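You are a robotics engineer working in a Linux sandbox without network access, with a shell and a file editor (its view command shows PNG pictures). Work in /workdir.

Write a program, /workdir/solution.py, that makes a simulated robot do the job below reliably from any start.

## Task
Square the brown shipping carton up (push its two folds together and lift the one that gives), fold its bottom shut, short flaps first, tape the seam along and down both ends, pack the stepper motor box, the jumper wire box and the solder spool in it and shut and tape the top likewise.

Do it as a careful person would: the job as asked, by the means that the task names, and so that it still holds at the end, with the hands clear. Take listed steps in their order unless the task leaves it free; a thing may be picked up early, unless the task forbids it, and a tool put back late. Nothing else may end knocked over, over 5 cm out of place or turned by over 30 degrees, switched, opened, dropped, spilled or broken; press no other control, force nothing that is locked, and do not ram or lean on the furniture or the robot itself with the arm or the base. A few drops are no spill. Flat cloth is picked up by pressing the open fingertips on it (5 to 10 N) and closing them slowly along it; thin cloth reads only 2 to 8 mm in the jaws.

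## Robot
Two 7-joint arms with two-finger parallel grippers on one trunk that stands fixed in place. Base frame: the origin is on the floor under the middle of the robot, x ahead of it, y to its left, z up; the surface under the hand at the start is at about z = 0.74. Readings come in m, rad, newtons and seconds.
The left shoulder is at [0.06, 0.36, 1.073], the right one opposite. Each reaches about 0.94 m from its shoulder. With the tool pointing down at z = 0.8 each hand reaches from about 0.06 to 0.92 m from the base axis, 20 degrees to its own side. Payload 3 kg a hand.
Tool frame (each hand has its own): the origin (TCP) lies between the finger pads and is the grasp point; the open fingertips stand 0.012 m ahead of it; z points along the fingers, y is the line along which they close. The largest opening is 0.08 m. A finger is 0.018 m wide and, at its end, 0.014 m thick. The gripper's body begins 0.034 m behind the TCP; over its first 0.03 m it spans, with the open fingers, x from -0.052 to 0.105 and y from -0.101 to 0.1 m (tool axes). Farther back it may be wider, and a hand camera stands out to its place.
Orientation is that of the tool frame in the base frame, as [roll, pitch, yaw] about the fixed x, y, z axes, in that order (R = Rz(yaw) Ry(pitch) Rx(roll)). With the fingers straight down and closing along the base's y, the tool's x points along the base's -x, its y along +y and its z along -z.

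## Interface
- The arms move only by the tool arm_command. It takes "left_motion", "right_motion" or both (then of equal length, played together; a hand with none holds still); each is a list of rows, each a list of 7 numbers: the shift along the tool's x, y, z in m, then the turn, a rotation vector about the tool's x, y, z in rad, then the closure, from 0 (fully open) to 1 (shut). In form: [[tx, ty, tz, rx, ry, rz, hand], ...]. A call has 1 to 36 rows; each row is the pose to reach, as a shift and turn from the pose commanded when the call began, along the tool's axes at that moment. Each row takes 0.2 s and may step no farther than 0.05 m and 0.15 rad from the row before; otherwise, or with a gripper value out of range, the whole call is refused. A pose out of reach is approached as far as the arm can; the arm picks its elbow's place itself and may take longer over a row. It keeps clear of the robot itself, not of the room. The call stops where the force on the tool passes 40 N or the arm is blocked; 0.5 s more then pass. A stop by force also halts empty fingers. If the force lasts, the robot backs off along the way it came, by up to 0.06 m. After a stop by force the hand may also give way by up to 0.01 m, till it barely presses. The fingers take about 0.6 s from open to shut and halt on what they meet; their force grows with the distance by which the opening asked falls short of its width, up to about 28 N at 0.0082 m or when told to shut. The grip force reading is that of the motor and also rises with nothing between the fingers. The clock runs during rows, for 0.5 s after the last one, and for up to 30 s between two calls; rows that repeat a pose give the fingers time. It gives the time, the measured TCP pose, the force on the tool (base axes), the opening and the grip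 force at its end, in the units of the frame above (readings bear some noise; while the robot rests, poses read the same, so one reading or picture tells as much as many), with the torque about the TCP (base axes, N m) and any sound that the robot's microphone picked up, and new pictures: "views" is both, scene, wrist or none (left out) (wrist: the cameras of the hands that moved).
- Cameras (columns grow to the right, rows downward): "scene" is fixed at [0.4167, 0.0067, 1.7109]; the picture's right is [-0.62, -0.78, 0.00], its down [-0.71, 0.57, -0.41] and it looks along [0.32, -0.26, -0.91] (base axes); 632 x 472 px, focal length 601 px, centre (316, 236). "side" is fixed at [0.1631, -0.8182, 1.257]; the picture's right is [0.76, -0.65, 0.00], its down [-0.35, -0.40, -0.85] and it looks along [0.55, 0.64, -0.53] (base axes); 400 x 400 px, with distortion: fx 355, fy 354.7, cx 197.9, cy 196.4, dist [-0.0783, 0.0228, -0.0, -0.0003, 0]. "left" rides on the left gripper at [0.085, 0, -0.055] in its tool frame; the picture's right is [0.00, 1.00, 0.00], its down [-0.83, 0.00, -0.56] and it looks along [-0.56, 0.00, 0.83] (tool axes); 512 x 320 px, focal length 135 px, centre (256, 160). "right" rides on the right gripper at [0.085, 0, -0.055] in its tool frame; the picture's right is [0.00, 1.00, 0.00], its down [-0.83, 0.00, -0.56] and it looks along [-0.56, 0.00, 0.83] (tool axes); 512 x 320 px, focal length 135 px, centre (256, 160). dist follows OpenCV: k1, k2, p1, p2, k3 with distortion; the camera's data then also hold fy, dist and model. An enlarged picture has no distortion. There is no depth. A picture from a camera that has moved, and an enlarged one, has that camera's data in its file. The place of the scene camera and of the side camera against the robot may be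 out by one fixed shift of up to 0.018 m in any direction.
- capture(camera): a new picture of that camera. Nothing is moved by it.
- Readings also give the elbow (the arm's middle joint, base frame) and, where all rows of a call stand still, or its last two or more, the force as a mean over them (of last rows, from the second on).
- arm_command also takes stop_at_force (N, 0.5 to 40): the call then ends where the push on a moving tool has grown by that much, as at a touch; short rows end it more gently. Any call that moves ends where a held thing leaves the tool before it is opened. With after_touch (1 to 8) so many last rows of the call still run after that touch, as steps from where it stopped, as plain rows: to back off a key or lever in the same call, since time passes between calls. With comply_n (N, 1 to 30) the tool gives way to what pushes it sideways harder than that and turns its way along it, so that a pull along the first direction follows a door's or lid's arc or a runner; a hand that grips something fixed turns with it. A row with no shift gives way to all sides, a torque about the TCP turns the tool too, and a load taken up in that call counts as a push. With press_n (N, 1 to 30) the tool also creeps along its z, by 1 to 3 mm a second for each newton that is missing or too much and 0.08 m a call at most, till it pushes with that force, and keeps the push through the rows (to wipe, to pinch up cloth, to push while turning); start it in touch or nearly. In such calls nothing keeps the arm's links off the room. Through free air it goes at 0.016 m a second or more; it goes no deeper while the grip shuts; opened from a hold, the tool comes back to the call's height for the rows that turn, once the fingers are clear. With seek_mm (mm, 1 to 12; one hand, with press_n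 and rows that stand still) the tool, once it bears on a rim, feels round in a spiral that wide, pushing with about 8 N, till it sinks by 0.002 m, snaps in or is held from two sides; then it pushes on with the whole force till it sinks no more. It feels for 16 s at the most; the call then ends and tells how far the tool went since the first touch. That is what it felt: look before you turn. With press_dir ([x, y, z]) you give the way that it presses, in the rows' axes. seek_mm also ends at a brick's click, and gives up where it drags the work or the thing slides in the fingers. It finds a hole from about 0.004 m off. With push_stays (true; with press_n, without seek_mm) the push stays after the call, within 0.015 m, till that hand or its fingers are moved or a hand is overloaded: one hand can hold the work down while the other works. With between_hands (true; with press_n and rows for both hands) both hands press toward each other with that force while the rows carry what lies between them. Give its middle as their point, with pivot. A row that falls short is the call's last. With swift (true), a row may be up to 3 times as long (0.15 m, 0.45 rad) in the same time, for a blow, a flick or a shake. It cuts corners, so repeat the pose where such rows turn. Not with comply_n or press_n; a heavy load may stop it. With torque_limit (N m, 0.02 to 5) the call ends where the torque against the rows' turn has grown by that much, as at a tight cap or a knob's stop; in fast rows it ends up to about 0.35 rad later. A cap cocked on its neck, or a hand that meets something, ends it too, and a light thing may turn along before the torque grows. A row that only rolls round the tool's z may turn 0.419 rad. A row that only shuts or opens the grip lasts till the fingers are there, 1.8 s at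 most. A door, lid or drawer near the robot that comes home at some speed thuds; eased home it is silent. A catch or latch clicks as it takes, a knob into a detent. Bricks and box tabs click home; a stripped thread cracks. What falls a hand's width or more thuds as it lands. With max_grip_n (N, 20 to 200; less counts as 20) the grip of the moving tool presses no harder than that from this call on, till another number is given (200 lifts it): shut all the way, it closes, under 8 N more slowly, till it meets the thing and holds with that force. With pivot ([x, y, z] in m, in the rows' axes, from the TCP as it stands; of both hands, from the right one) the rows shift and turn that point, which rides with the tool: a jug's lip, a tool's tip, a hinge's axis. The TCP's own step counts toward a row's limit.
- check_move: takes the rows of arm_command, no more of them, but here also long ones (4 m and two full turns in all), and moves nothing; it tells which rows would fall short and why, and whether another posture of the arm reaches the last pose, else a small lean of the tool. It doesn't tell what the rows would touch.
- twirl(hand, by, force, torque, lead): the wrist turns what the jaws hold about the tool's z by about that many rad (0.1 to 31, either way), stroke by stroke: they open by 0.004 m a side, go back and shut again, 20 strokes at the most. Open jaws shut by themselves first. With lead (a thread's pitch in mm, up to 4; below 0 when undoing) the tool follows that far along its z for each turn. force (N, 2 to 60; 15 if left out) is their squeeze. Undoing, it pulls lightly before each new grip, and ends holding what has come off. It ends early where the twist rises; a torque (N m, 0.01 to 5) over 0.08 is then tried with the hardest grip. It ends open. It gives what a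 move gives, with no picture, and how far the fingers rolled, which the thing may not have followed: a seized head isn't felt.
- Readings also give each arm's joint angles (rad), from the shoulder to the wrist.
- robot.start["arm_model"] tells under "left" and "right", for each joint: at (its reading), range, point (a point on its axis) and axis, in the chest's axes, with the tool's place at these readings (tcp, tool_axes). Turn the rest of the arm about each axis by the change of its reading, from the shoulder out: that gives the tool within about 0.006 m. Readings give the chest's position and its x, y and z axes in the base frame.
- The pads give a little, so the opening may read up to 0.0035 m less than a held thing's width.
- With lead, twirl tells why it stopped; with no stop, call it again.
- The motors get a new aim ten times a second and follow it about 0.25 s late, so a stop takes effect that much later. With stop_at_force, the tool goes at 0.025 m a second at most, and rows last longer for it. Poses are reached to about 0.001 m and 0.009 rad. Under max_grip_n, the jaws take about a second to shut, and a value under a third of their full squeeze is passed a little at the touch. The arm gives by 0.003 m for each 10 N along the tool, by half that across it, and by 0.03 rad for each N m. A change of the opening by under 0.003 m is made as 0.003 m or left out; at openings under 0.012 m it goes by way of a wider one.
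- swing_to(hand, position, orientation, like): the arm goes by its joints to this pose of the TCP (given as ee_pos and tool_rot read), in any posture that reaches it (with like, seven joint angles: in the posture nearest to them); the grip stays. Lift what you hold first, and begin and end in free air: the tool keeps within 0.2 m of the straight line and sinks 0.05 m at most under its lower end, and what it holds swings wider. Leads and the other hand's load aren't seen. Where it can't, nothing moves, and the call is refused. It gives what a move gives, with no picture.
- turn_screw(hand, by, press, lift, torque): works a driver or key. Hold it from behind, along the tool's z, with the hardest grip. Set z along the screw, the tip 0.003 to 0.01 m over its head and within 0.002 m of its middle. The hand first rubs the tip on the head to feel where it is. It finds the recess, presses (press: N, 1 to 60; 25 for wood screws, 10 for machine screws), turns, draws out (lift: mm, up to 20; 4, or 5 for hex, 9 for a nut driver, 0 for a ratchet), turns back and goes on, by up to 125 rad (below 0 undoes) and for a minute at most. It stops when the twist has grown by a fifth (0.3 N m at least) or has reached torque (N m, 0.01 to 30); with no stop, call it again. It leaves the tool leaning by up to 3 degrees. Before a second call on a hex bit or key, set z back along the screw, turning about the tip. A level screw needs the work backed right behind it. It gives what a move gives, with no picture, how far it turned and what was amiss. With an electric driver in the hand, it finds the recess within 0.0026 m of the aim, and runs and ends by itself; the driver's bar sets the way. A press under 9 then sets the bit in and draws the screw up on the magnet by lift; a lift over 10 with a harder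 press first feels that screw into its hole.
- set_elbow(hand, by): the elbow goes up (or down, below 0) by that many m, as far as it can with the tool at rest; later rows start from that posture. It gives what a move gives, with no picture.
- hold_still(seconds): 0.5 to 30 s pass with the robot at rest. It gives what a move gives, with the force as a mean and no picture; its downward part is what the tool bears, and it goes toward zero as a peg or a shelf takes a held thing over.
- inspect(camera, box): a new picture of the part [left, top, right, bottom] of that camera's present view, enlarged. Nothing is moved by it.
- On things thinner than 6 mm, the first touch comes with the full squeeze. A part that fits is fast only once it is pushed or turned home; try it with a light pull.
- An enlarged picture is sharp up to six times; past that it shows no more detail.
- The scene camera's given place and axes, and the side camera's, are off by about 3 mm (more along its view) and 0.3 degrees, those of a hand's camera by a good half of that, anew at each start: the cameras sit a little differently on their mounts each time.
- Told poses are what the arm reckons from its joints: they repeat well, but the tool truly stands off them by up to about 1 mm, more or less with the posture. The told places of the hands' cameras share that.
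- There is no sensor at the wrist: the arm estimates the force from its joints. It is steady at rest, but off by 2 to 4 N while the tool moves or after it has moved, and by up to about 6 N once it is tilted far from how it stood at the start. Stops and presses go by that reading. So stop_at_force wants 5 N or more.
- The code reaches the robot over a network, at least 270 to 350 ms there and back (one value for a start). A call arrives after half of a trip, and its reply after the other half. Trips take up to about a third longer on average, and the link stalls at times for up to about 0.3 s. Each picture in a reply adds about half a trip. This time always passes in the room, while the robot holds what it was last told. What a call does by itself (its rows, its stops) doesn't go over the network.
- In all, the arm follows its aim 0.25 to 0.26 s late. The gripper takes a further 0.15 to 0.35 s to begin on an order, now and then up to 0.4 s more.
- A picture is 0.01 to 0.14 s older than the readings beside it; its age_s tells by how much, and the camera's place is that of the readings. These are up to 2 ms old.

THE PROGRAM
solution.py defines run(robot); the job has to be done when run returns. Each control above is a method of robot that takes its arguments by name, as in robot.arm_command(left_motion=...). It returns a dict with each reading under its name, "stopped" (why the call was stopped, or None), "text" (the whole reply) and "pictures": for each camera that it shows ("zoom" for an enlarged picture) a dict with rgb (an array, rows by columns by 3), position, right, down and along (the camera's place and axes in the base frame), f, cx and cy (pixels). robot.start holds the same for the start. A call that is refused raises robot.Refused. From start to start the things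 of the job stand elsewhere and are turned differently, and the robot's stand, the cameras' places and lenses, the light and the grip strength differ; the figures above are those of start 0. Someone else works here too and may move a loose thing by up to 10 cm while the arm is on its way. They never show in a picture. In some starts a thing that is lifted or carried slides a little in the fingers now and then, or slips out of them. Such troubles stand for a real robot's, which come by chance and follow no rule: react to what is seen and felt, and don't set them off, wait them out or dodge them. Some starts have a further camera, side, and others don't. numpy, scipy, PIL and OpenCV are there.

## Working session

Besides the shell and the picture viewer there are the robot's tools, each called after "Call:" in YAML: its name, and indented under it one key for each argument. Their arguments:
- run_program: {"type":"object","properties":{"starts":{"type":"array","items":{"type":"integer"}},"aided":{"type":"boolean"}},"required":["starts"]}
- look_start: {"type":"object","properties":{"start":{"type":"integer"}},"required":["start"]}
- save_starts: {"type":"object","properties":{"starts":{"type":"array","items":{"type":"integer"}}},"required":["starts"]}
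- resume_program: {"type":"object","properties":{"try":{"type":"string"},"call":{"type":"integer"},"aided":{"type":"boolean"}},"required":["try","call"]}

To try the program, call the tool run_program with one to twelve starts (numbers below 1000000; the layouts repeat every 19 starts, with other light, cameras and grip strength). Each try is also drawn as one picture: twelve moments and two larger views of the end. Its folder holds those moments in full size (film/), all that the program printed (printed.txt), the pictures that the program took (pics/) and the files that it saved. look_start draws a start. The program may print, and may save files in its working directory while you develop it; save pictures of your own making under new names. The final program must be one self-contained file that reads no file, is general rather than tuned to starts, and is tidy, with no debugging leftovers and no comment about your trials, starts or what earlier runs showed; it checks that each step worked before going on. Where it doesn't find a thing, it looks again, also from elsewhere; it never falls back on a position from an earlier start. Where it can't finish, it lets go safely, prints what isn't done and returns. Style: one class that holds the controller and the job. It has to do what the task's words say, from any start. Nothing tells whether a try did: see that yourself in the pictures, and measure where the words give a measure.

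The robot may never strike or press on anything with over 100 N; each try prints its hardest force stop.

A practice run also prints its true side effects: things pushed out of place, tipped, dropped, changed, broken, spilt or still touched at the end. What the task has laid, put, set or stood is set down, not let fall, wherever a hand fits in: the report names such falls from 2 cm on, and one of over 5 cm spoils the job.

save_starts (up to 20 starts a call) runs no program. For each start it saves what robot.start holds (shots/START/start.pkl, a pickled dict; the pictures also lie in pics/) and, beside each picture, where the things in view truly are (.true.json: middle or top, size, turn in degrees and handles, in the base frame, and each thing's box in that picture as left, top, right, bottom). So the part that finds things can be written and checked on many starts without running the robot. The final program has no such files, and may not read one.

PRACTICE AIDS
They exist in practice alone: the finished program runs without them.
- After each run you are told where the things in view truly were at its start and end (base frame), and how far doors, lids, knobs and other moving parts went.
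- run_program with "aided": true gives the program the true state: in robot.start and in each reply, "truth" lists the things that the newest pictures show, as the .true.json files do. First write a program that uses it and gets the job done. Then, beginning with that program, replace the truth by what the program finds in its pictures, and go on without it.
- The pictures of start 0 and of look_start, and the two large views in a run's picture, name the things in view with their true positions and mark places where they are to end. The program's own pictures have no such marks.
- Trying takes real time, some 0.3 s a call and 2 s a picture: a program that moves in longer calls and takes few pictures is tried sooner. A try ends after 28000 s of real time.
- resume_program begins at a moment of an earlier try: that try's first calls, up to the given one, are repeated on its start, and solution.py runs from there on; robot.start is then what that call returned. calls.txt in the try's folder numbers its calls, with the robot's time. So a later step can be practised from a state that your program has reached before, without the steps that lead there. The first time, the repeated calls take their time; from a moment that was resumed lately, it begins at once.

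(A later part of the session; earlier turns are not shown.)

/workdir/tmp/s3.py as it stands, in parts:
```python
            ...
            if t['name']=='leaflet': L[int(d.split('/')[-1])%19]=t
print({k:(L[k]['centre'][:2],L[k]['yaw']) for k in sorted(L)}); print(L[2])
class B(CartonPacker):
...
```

```bash
cd /workdir; sed -i 's/; print(L\[2\])/; print(L[1]["size"])/' tmp/s3.py; python3 tmp/s3.py | tail -n +2
```

```text
[0.42, 0.193, 0.265]
1 st [ 0.75 -0.09] ('left', -180, 45)
     0.0250 l -180 45 room0.006 slack0.062 leaf0.121
     0.0248 l -195 35 room0.005 slack0.061 leaf0.100
     0.0233 l -30 -30 room0.004 slack0.057 leaf0.104
     0.0225 r 0 0 room0.006 slack0.063 leaf0.095
2 st [ 0.85 -0.01] ('left', -195, 45)
     0.0134 l -195 45 room0.005 slack0.030 leaf9.000
     0.0114 l -195 35 room0.005 slack0.021 leaf9.000
     0.0101 r 195 45 room0.005 slack0.038 leaf9.000
     0.0094 l -15 -30 room0.005 slack0.013 leaf9.000
3 ju [0.81 0.12] ('left', -15, -15)
     0.0271 l -15 -15 room0.006 slack0.060 leaf0.147
     0.0256 l -15 -30 room0.006 slack0.091 leaf0.154
     0.0243 l -195 35 room0.005 slack0.098 leaf0.156
     0.0240 l -195 45 room0.006 slack0.104 leaf0.160
8 ju [0.82 0.08] ('left', 0, -30)
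     0.0252 l 0 -30 room0.005 slack0.069 leaf9.000
     0.0247 l -180 35 room0.005 slack0.076 leaf9.000
     0.0237 l -180 45 room0.005 slack0.084 leaf9.000
     0.0207 l -195 20 room0.002 slack0.053 leaf9.000
8 ju [0.7  0.08] ('left', 0, 0)
     0.0330 l 0 0 room0.010 slack0.106 leaf9.000
     0.0326 l 0 -15 room0.011 slack0.147 leaf9.000
     0.0310 l 0 -30 room0.011 slack0.175 leaf9.000
     0.0305 l -180 35 room0.011 slack0.181 leaf9.000
13 ju [0.86 0.08] ('left', -195, 45)
     0.0148 l -195 45 room0.002 slack0.044 leaf0.098
     0.0128 l -195 35 room0.001 slack0.036 leaf0.091
     0.0096 l -45 -30 room0.002 slack0.023 leaf0.130
     0.0025 l -195 20 room-0.002 slack0.010 leaf0.078
16 st [0.92 0.18] ('left', -195, 45)
     -0.0052 l -195 45 room-0.010 slack0.018 leaf0.101
     -0.0077 l -195 35 room-0.010 slack0.009 leaf0.098
     -0.0091 l -15 -30 room-0.010 slack0.002 leaf0.096
     -0.0325 l -195 20 room-0.027 slack-0.019 leaf0.092
```

```bash
cd /workdir; ls; ls src dev; wc -l src/*; cat dev/build.sh dev/final.sh dev/j.py dev/b.sh
```

```text
__pycache__
dev
log.txt
pics
runs
shots
solution.py
src
start0
tmp
dev:
_x.py
b.sh
brief.py
brief.sh
build.sh
drop.py
e.py
e1.py
e10.py
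e11.py
e12.py
e13.py
e2.py
e20.py
e21.py
e3.py
e4.py
e5.py
e6.py
e7.py
e8.py
e9.py
ed.py
fake.py
final.sh
g.sh
g1.py
j.py
j11.py
jw.py
kin.py
last.sh
lib.py
lib2.py
lib3.py
mk.sh
off.py
pic.py
plan.py
replay.py
steps.py
tail.py
u1.py
u2.py
u3.py
vis.py
x.py
x1.py
x10.py
x11.py
x12.py
x13.py
x2.py
x20.py
x21.py
x3.py
x30.py
x31.py
x32.py
x33.py
x34.py
x4.py
x5.py
x6.py
x7.py
x8.py
x9.py

src:
0_head.py
1_sight.py
2_control.py
3_vision.py
4_steps.py
5_items.py
6_job.py
7_run.txt
  210 src/0_head.py
  157 src/1_sight.py
  144 src/2_control.py
  178 src/3_vision.py
  337 src/4_steps.py
  192 src/5_items.py
  192 src/6_job.py
    4 src/7_run.txt
 1414 total
#!/bin/bash
# build.sh exp.py [try call] : dev build of solution.py
cd /workdir
python3 - "$@" <<'P'
import sys,glob,pickle
s=''.join(open(f).read() for f in sorted(glob.glob('src/[0-9]_*.py')))
R={}
if len(sys.argv)>2:
    st=pickle.load(open(sorted(glob.glob(f'runs/{sys.argv[2]}*/states.pkl'),key=len)[0],'rb')); n=int(sys.argv[3]); R={'n':n,'state':st[n]}
s+=f'\n\nRESUME={R!r}\n'+open('dev/tail.py').read()+open(sys.argv[1]).read()
open('solution.py','w').write(s); compile(s,'s','exec')
P
#!/bin/bash
cd /workdir; cat src/[0-9]_*.py src/7_run.txt > solution.py; python3 -m py_compile solution.py; wc solution.py
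def main(b): b.job()
#!/bin/bash
python3 /workdir/dev/brief.py "$@" | grep -av "roll |r.*LIM\|alig s q9\|lies l q[6-9]\| q0 $\|meas slr q[89]\|meas s\?l q[5-9].*err(-\?[0-7],-\?[0-7],\|s[0-9]* scene q[3-6].*tape gun$" | grep -av "^   s[0-9]\|flat car err(-\?[0-7],-\?[0-7],\|meas sr q8.*,0,0,0) d[0-9]* tape gun err(-\?[0-8],-\?[0-8],-\?[01]\.[0-9])$\|^  #.*held thing left" | cut -c1-150
```

```bash
cd /workdir; cat src/0_head.py src/1_sight.py
```

```text
"""Square up a flat shipping carton, tape its bottom, pack three things in it and tape its top."""
from contextlib import suppress
from functools import cache, partial
from itertools import permutations, product

import cv2
import numpy as np
from scipy.optimize import minimize
from scipy.spatial.transform import Rotation

X, Y, Z = np.eye(3)
TABLE = 0.74
SIDES = {'left': 1, 'right': -1}
CAMERAS = ('scene', *SIDES)

# The carton, measured between the middles of its walls (m).
LENGTH, WIDTH, HEIGHT, FLAP, CARD = 0.223, 0.153, 0.101, 0.075, 0.003
FLAT_LENGTH, FLAT_WIDTH = 0.37, 0.25
RIM_BOTTOM_UP, RIM_UPRIGHT = TABLE + 0.177, TABLE + 0.103      # height of the long flaps' creases
SPREAD = -55.0                                                  # their angle when they have been bent outwards

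# The tape gun lying on its plate: origin in the middle of its roll, x towards the roller.
GUN_GRIP, GUN_ROLLER, ROLLER_RADIUS = np.array([-0.075, -0.029, 0.0]), np.array([0.111, -0.0595, 0.0]), 0.012
GUN_LEAN = -17.0                                                # of the hand, so that the handle's tail bears against it
GUN_RESTS = [(0, 0, 0.029), (90, 6, 0.06), (180, 0, 0.029),     # turn about the handle, pitch, height
             (270, -25, 0.054), (270, 0, 0.054), (270, 23, 0.054)]
CLEARING, GUN_YAW = np.array([0.6, -0.47, TABLE]), 5.0          # where there is room to turn the gun
GUN_WAY = np.array([0.55, -0.41, 0.97])                         # where it is hung upright, the wrist clear of the room's wall
TAIL = 0.045                                                    # the roller's way on an end wall, which stops short of its middle

# The things to pack: size along the jaws, between them and upwards; the turn that leaves them alike.
JUMPER, SPOOL, STEPPER = 'jumper wire box', 'solder spool', 'stepper motor box'
GUN, FLAT, ON_END = 'tape gun', 'flat carton', 'carton on its end'
SIZES = {JUMPER: (0.105, 0.048, 0.030), SPOOL: (0.054, 0.054, 0.030), STEPPER: (0.050, 0.056, 0.048)}
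SYMMETRY = {JUMPER: 180, SPOOL: 15, STEPPER: 90}
SURE = {JUMPER: 0.7, SPOOL: 0.45, STEPPER: 0.68, GUN: 0.6}  # the likeness from which a thing counts as seen
# They are stacked in the carton's middle, the only part that a hand can reach down into:
# place across the carton, height of what they stand on, lean of the hand.
STACK = {JUMPER: (0.008, 0.0035, 25), SPOOL: (0.034, 0.0335, 27), STEPPER: (-0.027, 0.0335, 4)}
GRIP_DEPTH, CARRY_HEIGHT, LEANS = 0.006, TABLE + 0.245, (25, 15, 0, 35)
PARKING = {JUMPER: (0.78, 0.2), SPOOL: (0.68, 0.205), STEPPER: (0.74, 0.06)}

# The hand, and where both arms work well together.
TIP, FINGER_WIDTH, FINGER_THICKNESS, OPENING = 0.012, 0.018, 0.014, 0.08
HAND = np.array([(0, side * y, z, radius) for side in (1, -1) for y, z, radius in (     # as balls, in its own axes
    (0.047, 0.004, 0.01), (0.053, -0.016, 0.013), (0.088, -0.048, 0.015),
    (0.075, -0.062, 0.029), (0.045, -0.062, 0.029), (0.015, -0.062, 0.029))]
    + [(-0.038, 0, -0.06, 0.016), (0.087, 0.02, -0.055, 0.022), (0.087, -0.02, -0.055, 0.022)]
    + [(0, 0, z, 0.05) for z in (-0.12, -0.16, -0.2, -0.24)])
SHOULDER, UPPER_ARM, FOREARM, FOREARM_BULGE = np.array([0.06, 0.36, 1.073]), 0.326, 0.393, 0.075
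WRIST, WRIST_OFFSET = 0.207, 0.088
STIFFNESS = 2700.0                                              # N per m that the arm gives
TURNING_PLACE, FLAT_PLACE = np.array([0.55, -0.15, TABLE]), np.array([0.555, -0.085, TABLE])
STATION, STATION_YAW = np.array([0.58, -0.04, TABLE]), 22.0
OPEN_CARTON = [(STATION, STATION_YAW, size) for size in ((0.23, 0.16, 0.177), (0.23, 0.28, 0.15))]      # body, spread flaps
BENCH = np.array([0.68, -0.31, TABLE]), 0, (0.72, 1.28, 0.1)    # where things are sought
BACKDROP_X, BACKDROP_Y = 0.8, 0.15                              # the instruction card leans beyond this corner
HOME = {'left': np.array([0.45, 0.25, 1.08]), 'right': np.array([0.45, -0.33, 1.08])}
LOOKOUTS = {'left': [(0.45, 0.25, 1.08), (0.62, 0.1, 1.1), (0.33, 0.36, 1.12)],
            'right': [(0.45, -0.33, 1.08), (0.5, -0.56, 1.05), (0.33, -0.42, 1.12)]}
POSTURE = {'left': [-0.1, -0.45, -0.1, 2.5, 0.0, 1.1, -0.2], 'right': [0.0, -0.5, 0.05, 2.5, 0.0, 1.1, 0.05]}


def unit(vector):
    return vector / np.linalg.norm(vector, axis=-1, keepdims=True)


def rot(axis, degrees):
    return cv2.Rodrigues(unit(axis) * np.radians(degrees))[0]


def sin(degrees):
    return np.sin(np.radians(degrees))


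def cos(degrees):
    return np.cos(np.radians(degrees))


def wrap(degrees, period=360.0):
    """The same angle, within half a period of zero."""
    return (degrees + period / 2) % period - period / 2


def frame(z, x):
    """The tool's axes with the fingers along z and the camera towards x."""
    z = unit(z)
    x = unit(x - z * np.dot(x, z))
    return np.column_stack([x, np.cross(z, x), z])


def down(yaw, lean=0.0):
    """Fingers down; at yaw 0 the camera is on the robot's side. A lean raises the camera."""
    return rot(Z, yaw) @ frame(-Z, -X) @ rot(Y, lean)


def touching(point, normal, axes, closure):
    """Where the TCP is when the foremost fingertip corner touches a face at this point."""
    half = OPENING * (1 - closure) / 2 + FINGER_THICKNESS
    x, y = -(axes.T @ normal)[:2]
    corner = [FINGER_WIDTH / 2 * np.clip(x / 0.1, -1, 1), half * np.clip(y / 0.1, -1, 1), TIP]
    return point - axes @ corner


def hand_yaw(hand, yaw):
    """The same yaw, counted within the range over which this wrist turns."""
    middle = -70 * SIDES[hand]
    return middle + wrap(yaw - middle)


def distance(points, box):
    """From points to a box that stands on the table: (place, yaw, (length, width, height))."""
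    place, yaw, size = box
    outside = abs((points - place) @ rot(Z, yaw)) - np.array(size) * [0.5, 0.5, 1]
    return np.linalg.norm(np.maximum(outside, 0), axis=-1) + np.minimum(outside.max(axis=-1), 0)


def outline(name, places, yaw):
    """Points on the footprint of a thing at each of these places."""
    points = np.array(list(product((-0.5, 0, 0.5), (-0.5, 0, 0.5), [0]))) * SIZES[name]
    return places[..., None, :] + (points if name == SPOOL else points @ rot(Z, -yaw))


def grip_height(name):
    return Z * (SIZES[name][2] - GRIP_DEPTH)


def hand_clearance(tcp, axes, boxes, shut=False):
    hand = HAND[HAND[:, 2] < -0.03] if shut else HAND
    balls = np.asarray(tcp)[..., None, :] + hand[:, :3] @ axes.T
    return np.min([distance(balls, box) - hand[:, 3] for box in boxes], axis=(0, -1))


def arm_in(hand, tcp, axes):
    """How far an arm with its elbow up is from being stretched, and points inside its forearm, which bulges on the inner side."""
    shoulder = elbow = SHOULDER * [1, SIDES[hand], 1]
    flange, raised, spans = tcp - axes[:, 2] * WRIST, Z + Y * SIDES[hand] * 0.3, []
    for _ in range(3):
        inward = unit((elbow - flange) @ axes[:, :2] @ axes[:, :2].T)
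        wrist = flange + inward * WRIST_OFFSET
        way, span = unit(wrist - shoulder), np.linalg.norm(wrist - shoulder, axis=-1, keepdims=True)
        along = np.minimum((span ** 2 + UPPER_ARM ** 2 - FOREARM ** 2) / (2 * span), UPPER_ARM)
        elbow = shoulder + way * along + unit(raised - way * (way @ raised)[..., None]) * np.sqrt(UPPER_ARM ** 2 - along ** 2)
        spans.append(span[..., 0])
    bulge = np.cross(inward, axes[:, 2]) * SIDES[hand] * FOREARM_BULGE
    return UPPER_ARM + FOREARM - spans[0], np.array([wrist + (elbow - wrist) * part + aside for part in (0, 0.2) for aside in (0, bulge)])


def ease(hand, tcp, yaw, lean, boxes, caution=1.0, shut=False):
    """How much room and reach an arm has to spare in a pose, up to a comfortable amount; negative if none."""
    axes = down(yaw, lean)
    slack, forearm = arm_in(hand, tcp, axes)
    forearm = np.min([distance(forearm, box) for box in boxes], axis=(0, 1))
    balls = tcp[..., None, :] + HAND[:, :3] @ axes.T
    depth = np.where(balls[..., 1] - HAND[:, 3] < BACKDROP_Y, balls[..., 0] + HAND[:, 3] - (balls[..., 2] - TABLE) / 2, 0)
    free_to = np.maximum(BACKDROP_X, np.where(tcp[..., 1] < BACKDROP_Y + 0.02, tcp[..., 0] + 0.045, 0))
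    winding = np.full_like(free_to, min((150 - abs(wrap(yaw + 70 * SIDES[hand]))) / 1000, 0.025))
    return np.minimum.reduce([slack - 0.008, forearm - 0.057, winding,
                              2 * hand_clearance(tcp, axes, boxes, shut) - 0.004, (free_to - depth.max(axis=-1)) * caution])


def best_press(point, shift, boxes):
    """The (hand, yaw, lean) with which a point is best drawn along, or None. A stretched arm presses unevenly."""
    poses = []
    for (hand, side), yaw, lean in product(SIDES.items(), range(-195, 61, 15), (-30, -15, 0, 20, 35, 45)):
        axes = down(yaw * side, lean)
        tcps = point + Z * TIP + [0 * Z, shift, axes @ Z * -0.09]
        room, slack = ease(hand, tcps, yaw * side, lean, boxes, 0.1, True).min(), arm_in(hand, tcps, axes)[0].min()
        if room > -0.012:
            poses.append((room + min(slack, 0.06) / 3 - abs(lean) / 1e4 + side * 0.003, (hand, yaw * side, lean)))
    return max(poses)[1] if poses else None


@cache
def spots_to_pack_from(name, yaw):
    """The places beside the open carton where the left hand can take a thing up at this yaw."""
    places = block(np.arange(0.55, 0.865, 0.01), np.arange(-0.1, 0.215, 0.01), [TABLE])
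    places = places[(places[:, 0] < BACKDROP_X - 0.025) | (places[:, 1] > BACKDROP_Y + 0.03)]
    return places[ease('left', places + grip_height(name), yaw, STACK[name][2], OPEN_CARTON) > 0.004]


def flat_path(centre, angle):
    """The flat carton's poses on its way into place: drawn clear, turned, then pushed in."""
    turn = wrap(90 - angle)
    if abs(turn) < 8 and np.linalg.norm(centre - FLAT_PLACE) < 0.03:
        return [(centre, angle), (FLAT_PLACE, angle + turn)]
    turned = [(TURNING_PLACE, angle + np.clip(turn, -80, 80) * part) for part in np.linspace(0, 1, 13)]
    return ([(place, angle) for place in np.linspace(centre, TURNING_PLACE, 4)[:-1]] + turned
            + [(FLAT_PLACE, angle + turn)] * int(abs(turn) <= 80))


def gun_grip(place, yaw):
    return place + rot(Z, yaw) @ GUN_GRIP + Z * GUN_RESTS[0][2]


def gun_pose(top, yaw, along, height, tilt, wind=0.0, aside=0.0, shorter=0.0):
    """The hand's pose that brings the hanging gun's roller to a point, given from the middle of the carton's top.

    The hand is wound on about its grip, so that the jaws press the roller on a wall like a spring.
    """
    held = rot(Z, yaw) @ np.column_stack([-Z, X, -Y]) @ rot(Z, tilt)
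    roller = top + rot(Z, yaw) @ np.array([along, aside, height])
    return roller + held @ (GUN_GRIP - GUN_ROLLER + X * shorter), held @ rot(Z, wind) @ down(0, GUN_LEAN)


def paced(speed, *pairs):
    """Waypoints of both hands, to be reached at this speed."""
    return [[(*pose, None, None)[:3] + (speed,) for pose in pair] for pair in pairs]


def block(xs, ys, zs):
    return np.array(list(product(xs, ys, zs)), float)


def disc(x, y, z, radius):
    return np.array([(x + radius * cos(angle), y + radius * sin(angle), z) for angle in range(0, 360, 15)])


def drum(x, y, radius):
    return np.r_[disc(x, y, -0.024, radius), disc(x, y, 0.024, radius)]


def placed(layers, x, y, yaw, height=0.0):
    """A model is a list of layers, each a colour and the convex parts that show it. This puts one on the table."""
    axes = rot(Z, yaw)
    return [(colour, [part @ axes.T + (x, y, TABLE + height) for part in parts]) for colour, parts in layers]


HANDLE, ROLL = block((-0.183, -0.063), (-0.04, -0.018), (-0.0155, 0.0155)), drum(0, 0, 0.055)
NOSE = np.r_[drum(0.11, -0.0595, 0.012), drum(0.025, -0.02, 0.02)]
PLATE = np.array([(x, y, -0.028) for x, y in ((-0.071, -0.047), (-0.071, 0.014), (0.06, 0.012), (0.124, -0.044), (0.119, -0.053))])
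HIDDEN_BY = np.empty((0, 3))                                    # in a list of parts: those after it hide those before it
LOOKS = {
    JUMPER: [('dark green', [block((-0.0525, 0.0525), (-0.024, 0.024), (0, 0.03))]),
             ('mint', [block((-0.0525, -0.0265), (-0.024, 0.024), [0.03])])],
    SPOOL: [('blue', [np.r_[disc(0, 0, 0.03, 0.027)[[k - 1, k]], disc(0, 0, 0.03, 0.02)[[k - 1, k]]] for k in range(24)]),
            ('pale', [disc(0, 0, 0.03, 0.0195)])],
    STEPPER: [('mint', [block((-0.025, -0.012), (-0.028, 0.028), [0.048])]),
              ('green', [block((-0.025, 0.025), (-0.028, 0.028), (0.036, 0.048)), HIDDEN_BY,
                         block((-0.012, 0.025), (-0.028, 0.028), [0.048])]),
              ('pale', [block((-0.025, 0.025), (-0.028, 0.028), [0.048])])],
    FLAT: [('brown', [block((-FLAT_LENGTH / 2, FLAT_LENGTH / 2), (-FLAT_WIDTH / 2, FLAT_WIDTH / 2), (0.002, 0.009))])],
    ON_END: [('brown', [block((-0.126, 0.053), (-0.078, 0.078), (0, 0.226))])]}

# From close by the things lie in the hand's shadow, where only their hues tell.
HUES = {JUMPER: LOOKS[JUMPER][:1], SPOOL: LOOKS[SPOOL][:1], STEPPER: LOOKS[STEPPER][1:2]}


def first_steps(name):
    return (0.015, 0.015, 6) if name == FLAT else (0.006, 0.006, 8 * (name != SPOOL))


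def resting_gun(x, y, yaw, turn, pitch, height):
    """The tape gun, turned about its handle from lying on its plate."""
    parts = [HANDLE, ROLL, HIDDEN_BY, PLATE] if turn == 180 else [HANDLE, ROLL, NOSE]
    parts = [part @ (rot(Y, -pitch) @ rot(X, turn)).T for part in parts]
    return placed([('red', parts[:1]), ('warm', parts)], x, y, yaw, height)


def lying_carton(x, y, yaw, wall):
    """The carton on its long side, its short walls raised by this angle; x, y are the middle of that side."""
    section = [(end * LENGTH / 2 - up * WIDTH * cos(wall), up * (CARD + WIDTH * abs(sin(wall))))
               for end, up in product((-1, 1), (0, 1))]
    return placed([('brown', [np.array([(u, side * FLAT_WIDTH / 2, z) for u, z in section for side in (-1, 1)])])], x, y, yaw)


def standing_carton(rim, x, y, yaw, skew, short, long):
    """The carton with its upper flaps turned in by these angles."""
    half = np.array([LENGTH, WIDTH]) / 2
    parts = [block((-half[0], half[0]), (-half[1], half[1]), [0])] * (rim == RIM_UPRIGHT)
    for side, (axis, angle, hinge) in product((-1, 1), ((0, short, rim - CARD), (1, long, rim))):
        faces, width = half[axis] + np.array([-CARD, CARD]) / 2, half[1 - axis] + CARD / 2
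        wall = block(side * faces, (-width, width), (0, hinge - TABLE))
        flap = np.array([(side * (face - reach * sin(angle)), end * (width - CARD), hinge - TABLE + reach * cos(angle))
                         for face, reach, end in product(faces, (0, FLAP), (-1, 1))])
        parts += [part[:, [axis, 1 - axis, 2]] for part in (wall, flap)]
    return placed([('brown', [part + np.outer(part[:, 1] * sin(skew), X) for part in parts])], x, y, yaw)


def project(camera, points):
    offset = points - camera['position']
    depth = np.maximum(offset @ camera['along'], 0.005)[..., None]
    return offset @ np.transpose([camera['right'], camera['down']]) / depth * camera['f'] + (camera['cx'], camera['cy'])


def back_project(camera, pixel, height):
    ray = np.array([(pixel[0] - camera['cx']) / camera['f'], (pixel[1] - camera['cy']) / camera['f'], 1])
    ray = ray @ np.array([camera['right'], camera['down'], camera['along']])
    return camera['position'] + ray * (height - camera['position'][2]) / ray[2]


def silhouette(view, parts):
    mask, shade = np.zeros(view['rgb'].shape[:2], np.uint8), 1
    for part in parts:
        if len(part):
            corners = np.clip(project(view, part) - 0.5, -9000, 9000) * 16
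            cv2.fillConvexPoly(mask, cv2.convexHull(corners.astype(np.int32)), shade, shift=4)
        else:
            shade = 0
    return mask


def tints(picture):
    """The logarithms of red to green, of blue to green and of the brightness."""
    light = np.log(cv2.GaussianBlur(picture['rgb'].astype(np.float32), (0, 0), 0.8) + 4)
    return np.dstack([light[..., 0] - light[..., 1], light[..., 2] - light[..., 1], light.mean(axis=2)])


def colour_cast(picture):
    """The tint in which a camera shows the grey table."""
    points = block(np.arange(0.42, 0.79, 0.01), np.arange(-0.6, 0.24, 0.01), [TABLE])
    pixels = project(picture, points).astype(int)
    pixels = pixels[(pixels >= 0).all(axis=1) & (pixels < picture['rgb'].shape[1::-1]).all(axis=1)]
    samples = tints(picture)[pixels[:, 1], pixels[:, 0]]
    samples = samples[samples[:, 2] > np.median(samples[:, 2]) - 0.8]
    warmth = samples[:, 0] - samples[:, 1]
    return np.median(samples[abs(warmth - np.percentile(warmth, 30)) < 0.08], axis=0) * [1, 1, 0]


def colour_maps(picture, cast, scale):
    """For each colour a map from -1 (not it) to 1; scale is the size of a pixel on the things."""
    red, blue, light = cv2.split(tints(picture) - np.float32(cast))
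    coarse = cv2.resize(np.uint8(light * 40), None, fx=scale / 0.006, fy=scale / 0.006, interpolation=cv2.INTER_AREA)
    light -= cv2.resize(cv2.medianBlur(coarse, 27).astype(np.float32) + 0.5, light.shape[::-1]) / 40
    green, pale = (-red - 0.14) / 0.12, (light - 0.13) / 0.12
    mint = np.minimum(green, (light + 0.3) / 0.25)
    maps = {'brown': np.minimum.reduce([(-blue - 0.2 * red - 0.112) / 0.07, red / 0.06, (0.65 - red) / 0.15]),
            'red': (red + 0.6 * blue - 0.35) / 0.25, 'warm': (red - 0.16) / 0.12,
            'green': green, 'mint': mint, 'pale': np.maximum(pale, mint),
            'dark green': np.maximum(green, (-light - 0.75) / 0.3), 'blue': np.minimum(blue - red - 0.25, blue - 0.18) / 0.2}
    return {colour: cv2.GaussianBlur(np.clip(values, -1, 1), (0, 0), max(0.6, 0.0008 / scale)) for colour, values in maps.items()}


def match(views, layers):
    """The area of the right colour that a model covers in the views, less that of the wrong one."""
    total = 0.0
    for view, (colour, parts) in product(views, layers):
        mask = silhouette(view, parts)
        total += cv2.mean(view[colour], mask)[0] * cv2.countNonZero(mask) * view['scale'] ** 2
    return total


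def likeness(views, layers):
    """From 0 to 1, how well a model's layers agree with the patches of their colours, as far as they are in sight."""
    shares = []
    for colour, parts in layers:
        common, union, seen = 0, 1e-6, 0
        for view in views:
            inside = silhouette(view, parts) > 0
            near = cv2.distanceTransform(np.uint8(~inside), cv2.DIST_L2, 3) < 0.2 * np.sqrt(inside.sum())
            common += np.sum(inside & (view[colour] > 0)) * view['scale'] ** 2
            union += np.sum(inside & (view[colour] < 0) | near & (view[colour] > 0)) * view['scale'] ** 2
            seen = max(seen, np.sum(inside & (view[colour] != 0)) / (np.sum(inside) + 20))
        shares.append(common / union * min(1, seen / 0.35))
    return np.prod(shares) ** (1 / len(shares))


def fit(views, model, guess, steps):
    """The model's parameters that match the views best, sought from a guess; those with no step stay."""
    guess, steps = np.array(guess, float), np.diag(steps)[np.flatnonzero(steps)]
    for size in (1, 0.3):
        simplex = np.vstack([np.zeros(len(steps)), np.eye(len(steps))]) * size
        guess = guess + minimize(lambda change: -match(views, model(*(guess + change @ steps))), simplex[0], method='Nelder-Mead',
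                                 options={'initial_simplex': simplex, 'xatol': 0.03, 'fatol': 1, 'maxfev': 300}).x @ steps
    return guess
```

```bash
cd /workdir; cat src/2_control.py src/3_vision.py
```

```text
class CartonPacker:
    """Controller and job. A waypoint is (position, axes, closure, speed); None or nothing keeps a part."""

    def __init__(self, robot):
        self.robot = robot
        self.reading = robot.start
        self.aim = {hand: self.pose(hand) for hand in SIDES}
        self.closure = {hand: 1 - self.gap(hand) / OPENING for hand in SIDES}
        self.loaded, self.heard = set(), ''
        self.cameras, self.views, self.screens = {}, [], ()
        self.sought = self.found = self.flat = self.lying = self.carton = self.gun = self.gun_home = self.taken = self.brought = self.taped = None
        self.items, self.flat_lane = {}, []

    # ------------------------------------------------------------------ controller

    def call(self, control, **arguments):
        reply = getattr(self.robot, control)(**arguments)
        if 'left_ee_pos' in reply:
            self.reading = reply
        self.heard += ''.join(line for line in reply['text'].split('\n') if line.startswith('heard'))
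        return reply

    def pose(self, hand):
        angles = self.reading[hand + '_tool_rot']
        return np.array(self.reading[hand + '_ee_pos']), Rotation.from_euler('xyz', angles).as_matrix()

    def gap(self, hand):
        return self.reading[hand + '_finger_gap']

    def force(self, hand):
        return np.array(self.reading[hand + '_force'])

    def rows(self, paths, speed, turn):
        """Cuts the hands' paths into rows of equal timing."""
        now = {hand: (*self.aim[hand], self.closure[hand]) for hand in paths}
        rows = {hand: [] for hand in paths}
        for index in range(max(map(len, paths.values()))):
            steps, goals = 1, {}
            for hand, path in paths.items():
                given = (*path[min(index, len(path) - 1)], None, None, None)
                goal = tuple(old if new is None else new for old, new in zip(now[hand], given))
                twist = Rotation.from_matrix(now[hand][1].T @ goal[1]).as_rotvec()
                length = np.linalg.norm(goal[0] - now[hand][0]) / min(0.2 * (given[3] or speed), 0.049)
                steps = max(steps, int(np.ceil(max(length, np.linalg.norm(twist) / min(0.2 * turn, 0.148)) - 0.001)))
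                goals[hand] = goal, twist
            for hand, (goal, twist) in goals.items():
                position, axes, _ = now[hand]
                for part in np.arange(1, steps + 1) / steps:
                    turned = axes @ Rotation.from_rotvec(twist * part).as_matrix()
                    rows[hand].append((position + (goal[0] - position) * part, turned, goal[2]))
                now[hand] = goal
        return rows

    def move(self, left=None, right=None, speed=0.24, turn=0.74, may_stop=False, **options):
        """Moves through waypoints. Tells whether it got there; a stop raises unless may_stop."""
        paths = {hand: path if isinstance(path, list) else [path]
                 for hand, path in (('left', left), ('right', right)) if path is not None}
        rows = self.rows(paths, speed, turn)
        for first in range(0, max(map(len, rows.values())), 36):
            motions = {}
            for hand in paths:
                origin, base = self.aim[hand]
                motions[hand + '_motion'] = [
                    np.r_[base.T @ (position - origin), Rotation.from_matrix(base.T @ axes).as_rotvec(),
                          np.clip(closure, 0, 1)].tolist() for position, axes, closure in rows[hand][first:first + 36]]
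            reply = self.call('arm_command', **motions, **options)
            for hand in paths:
                position, axes, self.closure[hand] = rows[hand][first:first + 36][-1]
                self.aim[hand] = position, axes
            self.loaded -= {hand for hand in paths if 'left the tool' in (reply['stopped'] or '')}
            short = [hand for hand in paths if 'out of reach' in reply['text'] and not self.has_arrived(hand)]
            self.aim.update({hand: self.pose(hand) for hand in (SIDES if reply['stopped'] else short)})
            if (reply['stopped'] or short) and may_stop:
                return False
            if reply['stopped'] or short:
                raise RuntimeError(f'a move was cut short ({reply["stopped"] or "a pose is out of reach"})')
        return True

    def has_arrived(self, hand):
        return all(np.linalg.norm(told - aimed) < limit for told, aimed, limit in zip(self.pose(hand), self.aim[hand], (0.004, 0.04)))

    def move_both(self, pairs, **options):
        return self.move([pair[0] for pair in pairs], [pair[1] for pair in pairs], **options)

    def move_hand(self, hand, path, **options):
        return self.move(**{hand: path}, **options)

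    def shifted(self, hand, shift):
        return (self.aim[hand][0] + shift,)

    def seize(self, hand, force):
        self.move_hand(hand, [(None, None, 1)] * 2, max_grip_n=force)
        self.loaded.add(hand)

    def release(self, hand, closure):
        self.loaded.discard(hand)
        self.move_hand(hand, [(None, None, closure)] * 2)

    def holds(self, hand):
        return hand in self.loaded and self.gap(hand) > 0.012

    def carry(self, hand, path):
        """Moves a hand that holds a thing, and makes sure that the thing comes along."""
        if self.holds(hand):
            self.move_hand(hand, path)
        if not self.holds(hand):
            raise RuntimeError('the thing is no longer in the fingers')

    def swing(self, hand, position, axes, like):
        angles = Rotation.from_matrix(axes).as_euler('xyz')
        reply = self.call('swing_to', hand=hand, position=position.tolist(), orientation=angles.tolist(), like=like)
        self.aim[hand] = position, axes
        if reply['stopped']:
            self.aim = {hand: self.pose(hand) for hand in SIDES}
            raise RuntimeError(f'a swing was cut short ({reply["stopped"]})')

    def go_home(self, *hands):
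        """Takes hands that are in free air back beside the work, in the arms' usual posture."""
        hands = [hand for hand in hands or SIDES if np.linalg.norm(self.aim[hand][0] - HOME[hand]) > 0.005]
        if hands:
            self.move(**{hand: ((self.aim[hand][0] + HOME[hand]) / 2 * (X + Y) + max(self.aim[hand][0][2], 1.03) * Z, None, 0)
                         for hand in hands})
        for hand in hands:
            try:
                self.swing(hand, HOME[hand], down(0), POSTURE[hand])
            except self.robot.Refused:
                self.move_hand(hand, self.turning(hand, HOME[hand], 0))

    def reach_in(self, hand, path):
        """Moves one hand while the other makes room for it."""
        self.move(**{name: path if name == hand else (HOME[name] + Y * side * 0.2,) for name, side in SIDES.items()})

    def yaw(self, hand):
        closing = self.aim[hand][1] @ Y
        return hand_yaw(hand, np.degrees(np.arctan2(-closing[0], closing[1])))

    def turning(self, hand, position, yaw, lean=0.0, first_lean=0.0, start=None):
        """Waypoints to a pose with the fingers down, turning the way that the wrist allows."""
        start, first, last = self.aim[hand][0] if start is None else start, self.yaw(hand), hand_yaw(hand, yaw)
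        parts = np.linspace(0, 1, 2 + int(abs(last - first) / 60))[1:]
        return [(start + (position - start) * part, down(first + (last - first) * part, first_lean + (lean - first_lean) * part))
                for part in parts]

    # ------------------------------------------------------------------ looking

    def learn_cameras(self):
        """Notes each camera's colour cast and how it sits on its hand."""
        for name in CAMERAS:
            picture = self.call('capture', camera=name)['pictures'][name]
            self.cameras[name] = {key: picture[key] for key in ('position', 'right', 'down', 'along', 'f', 'cx', 'cy')}
            self.cameras[name].update(shift=np.zeros(3), cast=colour_cast(picture), size=picture['rgb'].shape[1::-1],
                                      pose=self.pose(name) if name in SIDES else None)

    def camera(self, name):
        camera = self.cameras[name]
        if name not in SIDES:
            return dict(camera, position=camera['position'] + camera['shift'])
        (then, first), (now, axes) = camera['pose'], self.pose(name)
        turn = axes @ first.T
        return dict(camera, position=now + turn @ (camera['position'] - then),
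                    **{key: turn @ camera[key] for key in ('right', 'down', 'along')})

    def robot_parts(self, camera):
        """The parts of the robot that can hide things from this camera."""
        parts = []
        for hand, side in SIDES.items():
            (tcp, axes), half = self.pose(hand), self.gap(hand) / 2
            tool = [np.r_[block((-0.011, 0.011), (way * (half - 0.001), way * (half + 0.016)), [0.013]),
                          block((-0.014, 0.014), (way * (half - 0.001), way * (half + 0.03)), [-0.036])] for way in (1, -1)]
            tool.append(block((-0.05, 0.026), (-0.104, 0.104), (-0.1, -0.034)))
            if hand != camera:
                tool += [block((0.03, 0.108), (-0.045, 0.045), (-0.08, -0.03)), block((-0.055, 0.055), (-0.055, 0.055), (-0.3, -0.1))]
                joints = tcp - axes[:, 2] * WRIST, self.reading[hand + '_elbow'], SHOULDER * [1, side, 1]
                bulks = [block(*[(-size, size)] * 3) + joint for size, joint in zip((0.07, 0.07, 0.065), joints)]
                bulks.append(block((-0.12, 0.12), (-0.12, 0.12), (-0.05, 0.05)) + joints[0] + unit(joints[1] - joints[0]) * 0.09)
                parts += [np.vstack([bulks[0], bulks[1], bulks[3]]), np.vstack(bulks[1:3])]
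            parts += [tcp + part @ axes.T for part in tool]
        eye = self.camera(camera)
        return [part for part in parts if ((part - eye['position']) @ eye['along']).max() > 0.03]

    def view(self, name, screens=(), around=None):
        """A new picture with its colour maps, blank where the robot or the screens hide things; enlarged round given points."""
        camera = self.camera(name)
        if around is None:
            picture, middle = self.call('capture', camera=name)['pictures'][name], STATION
        else:
            pixels, middle = np.clip(project(camera, around), 0, camera['size']), around.mean(axis=0)
            box = np.r_[pixels.min(axis=0), pixels.max(axis=0)].astype(int)
            if min(box[2:] - box[:2]) < 12:
                return None
            picture = self.call('inspect', camera=name, box=box.tolist())['pictures']['zoom']
        picture = dict(picture, position=picture['position'] + camera['shift'])
        scale = np.clip((middle - camera['position']) @ camera['along'], 0.08, None) / picture['f']
        free = 1 - silhouette(picture, [*self.robot_parts(name), *screens])
        maps = {colour: values * free for colour, values in colour_maps(picture, camera['cast'], scale).items()}
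        return dict(picture, scale=scale, free=free, **maps)

    def measure(self, model, guesses, steps, cameras, screens=()):
        """Fits a model that is near one of the guesses to enlarged pictures. Gives its parameters and their likeness."""
        guesses = np.atleast_2d(guesses)
        points = np.vstack([part for guess in guesses for _, parts in model(*guess) for part in parts])
        around = np.vstack([points + corner for corner in block((-0.04, 0.04), (-0.04, 0.04), [0])])
        views = self.views = [view for view in (self.view(name, screens, around) for name in cameras) if view]
        found = max((fit(views, model, guess, steps) for guess in guesses), key=lambda found: match(views, model(*found)))
        return found, likeness(views, model(*found))

    def search(self, model, rests, steps, camera, screens, within=BENCH):
        """Seeks a model all over a box's floor in one camera's picture. Gives its parameters and their likeness."""
        view = self.view(camera, screens)
        colour, parts = model(*STATION[:2], 0, *rests[0])[0]
        area = cv2.countNonZero(silhouette(view, parts))
        _, _, stats, centres = cv2.connectedComponentsWithStats(np.uint8(view[colour] > 0))
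        best = (None, 0)
        for centre, rest in product(centres[1:][(stats[1:, 4] > area / 8) & (stats[1:, 4] < area * 8)], rests):
            guesses = []
            for yaw in range(0, 360, 20):
                anchor = np.vstack(model(0, 0, yaw, *rest)[0][1]).mean(axis=0)
                guesses.append((*(back_project(view, centre + 0.5, anchor[2]) - anchor)[:2], yaw, *rest))
            guess = max(guesses, key=lambda guess: match([view], model(*guess)))
            if distance(np.r_[guess[:2], TABLE], within) < 0:
                found = fit([view], model, guess, steps)
                best = max(best, (found, likeness([view], model(*found))), key=lambda result: result[1])
        return best

    def locate(self, what, model, near, rests, steps, cameras, screens=()):
        """A model's parameters: x, y, yaw and the rest, for which there may be several guesses.

        They are measured near the given (place, yaw), else sought all over the table and from other places too.
        """
        def measured(*guesses):
            self.found, sure = self.measure(model, guesses, steps, cameras, screens)
            if what in STACK:                                   # the hand's camera is enough where the other one is dazzled
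                sure = max(sure, likeness(self.views[-1:], model(*self.found)) - 0.1)
            return sure > enough

        self.sought, self.screens, enough = model, screens, SURE.get(what, 0.8)
        if near and measured(*((*near[0][:2], near[1], *rest) for rest in rests)):
            return self.found
        hands, results = [name for name in cameras if name in SIDES], []
        for places in zip(*(LOOKOUTS[hand] for hand in hands)):
            self.go_home(*hands)
            self.move(**{hand: (np.array(place),) for hand, place in zip(hands, places)})
            results += [self.search(model, rests, steps, camera, screens) for camera in ('scene', *hands)]
            for rough, sure in sorted(results, key=lambda result: -result[1]):
                if sure > enough - 0.1 and measured(rough):
                    return self.found
        raise LookupError(f'the {what} is not to be seen')

    def find(self, name, cameras, near=None, screens=()):
        """The (place, yaw) of a thing that lies on the table."""
        x, y, yaw = self.locate(name, partial(placed, LOOKS[name]), near, [()], first_steps(name), cameras, screens)
        return np.array([x, y, TABLE]), yaw

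    def find_items(self, names, cameras, screens=()):
        """Looks for the things to pack. A pose that is known already is kept if the pictures bear it out."""
        for name in names:
            known = self.items.get(name)
            place, yaw = self.find(name, cameras, known, screens)
            if not known or np.linalg.norm(place - known[0]) > 0.007 or abs(yaw - known[1]) > 5:
                self.items[name] = place, yaw

    def find_gun(self, cameras, screens=()):
        """Measures the tape gun. Gives its place, its yaw and its turn about the handle."""
        x, y, yaw, turn, *_ = self.locate(GUN, resting_gun, self.gun, GUN_RESTS, (0.006, 0.006, 8, 0, 0, 0), cameras, screens)
        self.gun = np.array([x, y, TABLE]), GUN_YAW + wrap(yaw - GUN_YAW)
        return *self.gun, turn

    def find_flat(self, near=None):
        """The flat carton's centre and the way from its raised fold to the other, told by the slots between its flaps."""
        def slot(angle):
            points = block(np.arange(0.02, 0.05, 0.001), np.r_[-0.115:-0.06:0.005, 0.065:0.12:0.005], [0.008])
            depth = 0
            for view in self.views:
                pixels = np.float32(project(view, centre + points @ rot(Z, -angle)) - 0.5).reshape(30, -1, 2)
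                in_sight = cv2.remap(view['free'], pixels, None, cv2.INTER_NEAREST).all(axis=0)
                if in_sight.sum() > 4:
                    profile = np.median(cv2.remap(tints(view)[..., 2], pixels, None, cv2.INTER_LINEAR)[:, in_sight], axis=1)
                    depth += min(np.median(profile[:6]), np.median(profile[-6:])) - profile.min()
            return depth

        centre, yaw = self.find(FLAT, tuple(SIDES), near)
        return centre, 90 + wrap(max((yaw, yaw + 180), key=slot) - 90)

    def align_scene_camera(self, centre, angle):
        """Corrects the scene camera's place by the flat carton, as the hands' cameras have measured it."""
        found, sure = self.measure(partial(placed, LOOKS[FLAT]), (*centre[:2], angle), first_steps(FLAT), ['scene'])
        shift = self.cameras['scene']['shift'] + np.r_[centre[:2] - found[:2], 0]
        if sure > 0.65 and np.linalg.norm(shift) < 0.03:
            self.cameras['scene']['shift'] = shift

    def find_lying(self):
        """Measures the carton on its side. Gives the middle of that side, its angle and that of the short walls."""
        x, y, angle, wall = self.lying = self.locate('carton', lying_carton, (self.lying, self.lying[2]), [self.lying[3:]],
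                                                     (0.01, 0.01, 4, 10), CAMERAS)
        if abs(wrap(angle - 90)) > 90:
            angle, wall = angle + 180, 180 - wall
        return np.array([x, y, TABLE]), 90 + wrap(angle - 90), wall

    def find_standing(self, rim, *flaps):
        """Measures the standing carton, whose flaps should be at one of these (short, long) angles.

        Gives its centre, its yaw, its skew and the two angles.
        """
        x, y, yaw, *angles = self.locate('carton', partial(standing_carton, rim), self.carton, [(0, *angles) for angles in flaps],
                                         (0.008, 0.008, 4, 4, 15, 15), CAMERAS)
        self.carton = np.array([x, y, TABLE]), self.carton[1] + wrap(yaw - self.carton[1], 180)
        return *self.carton, *angles

    def expect(self, name, place, yaw):
        self.sought, self.found, self.screens = partial(placed, HUES.get(name, LOOKS[name])), np.r_[place[:2], yaw], ()

    def confirm(self, cameras=CAMERAS, tolerance=0.01):
        """With hands about to touch the thing that was found last, makes sure that it is still there. Gives how far off it looks."""
        steps = np.r_[0.006, 0.006, np.zeros(len(self.found) - 2)]
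        found, _ = self.measure(self.sought, self.found, steps, cameras, self.screens)
        there, here = (max(likeness(self.views, [layer]) for layer in self.sought(*pose)) for pose in (self.found, found))
        offset = np.r_[found[:2] - self.found[:2], 0]
        if here < 0.5 or np.linalg.norm(offset) > tolerance and here > there + 0.03:
            raise RuntimeError('the thing has been moved')
        return offset
```

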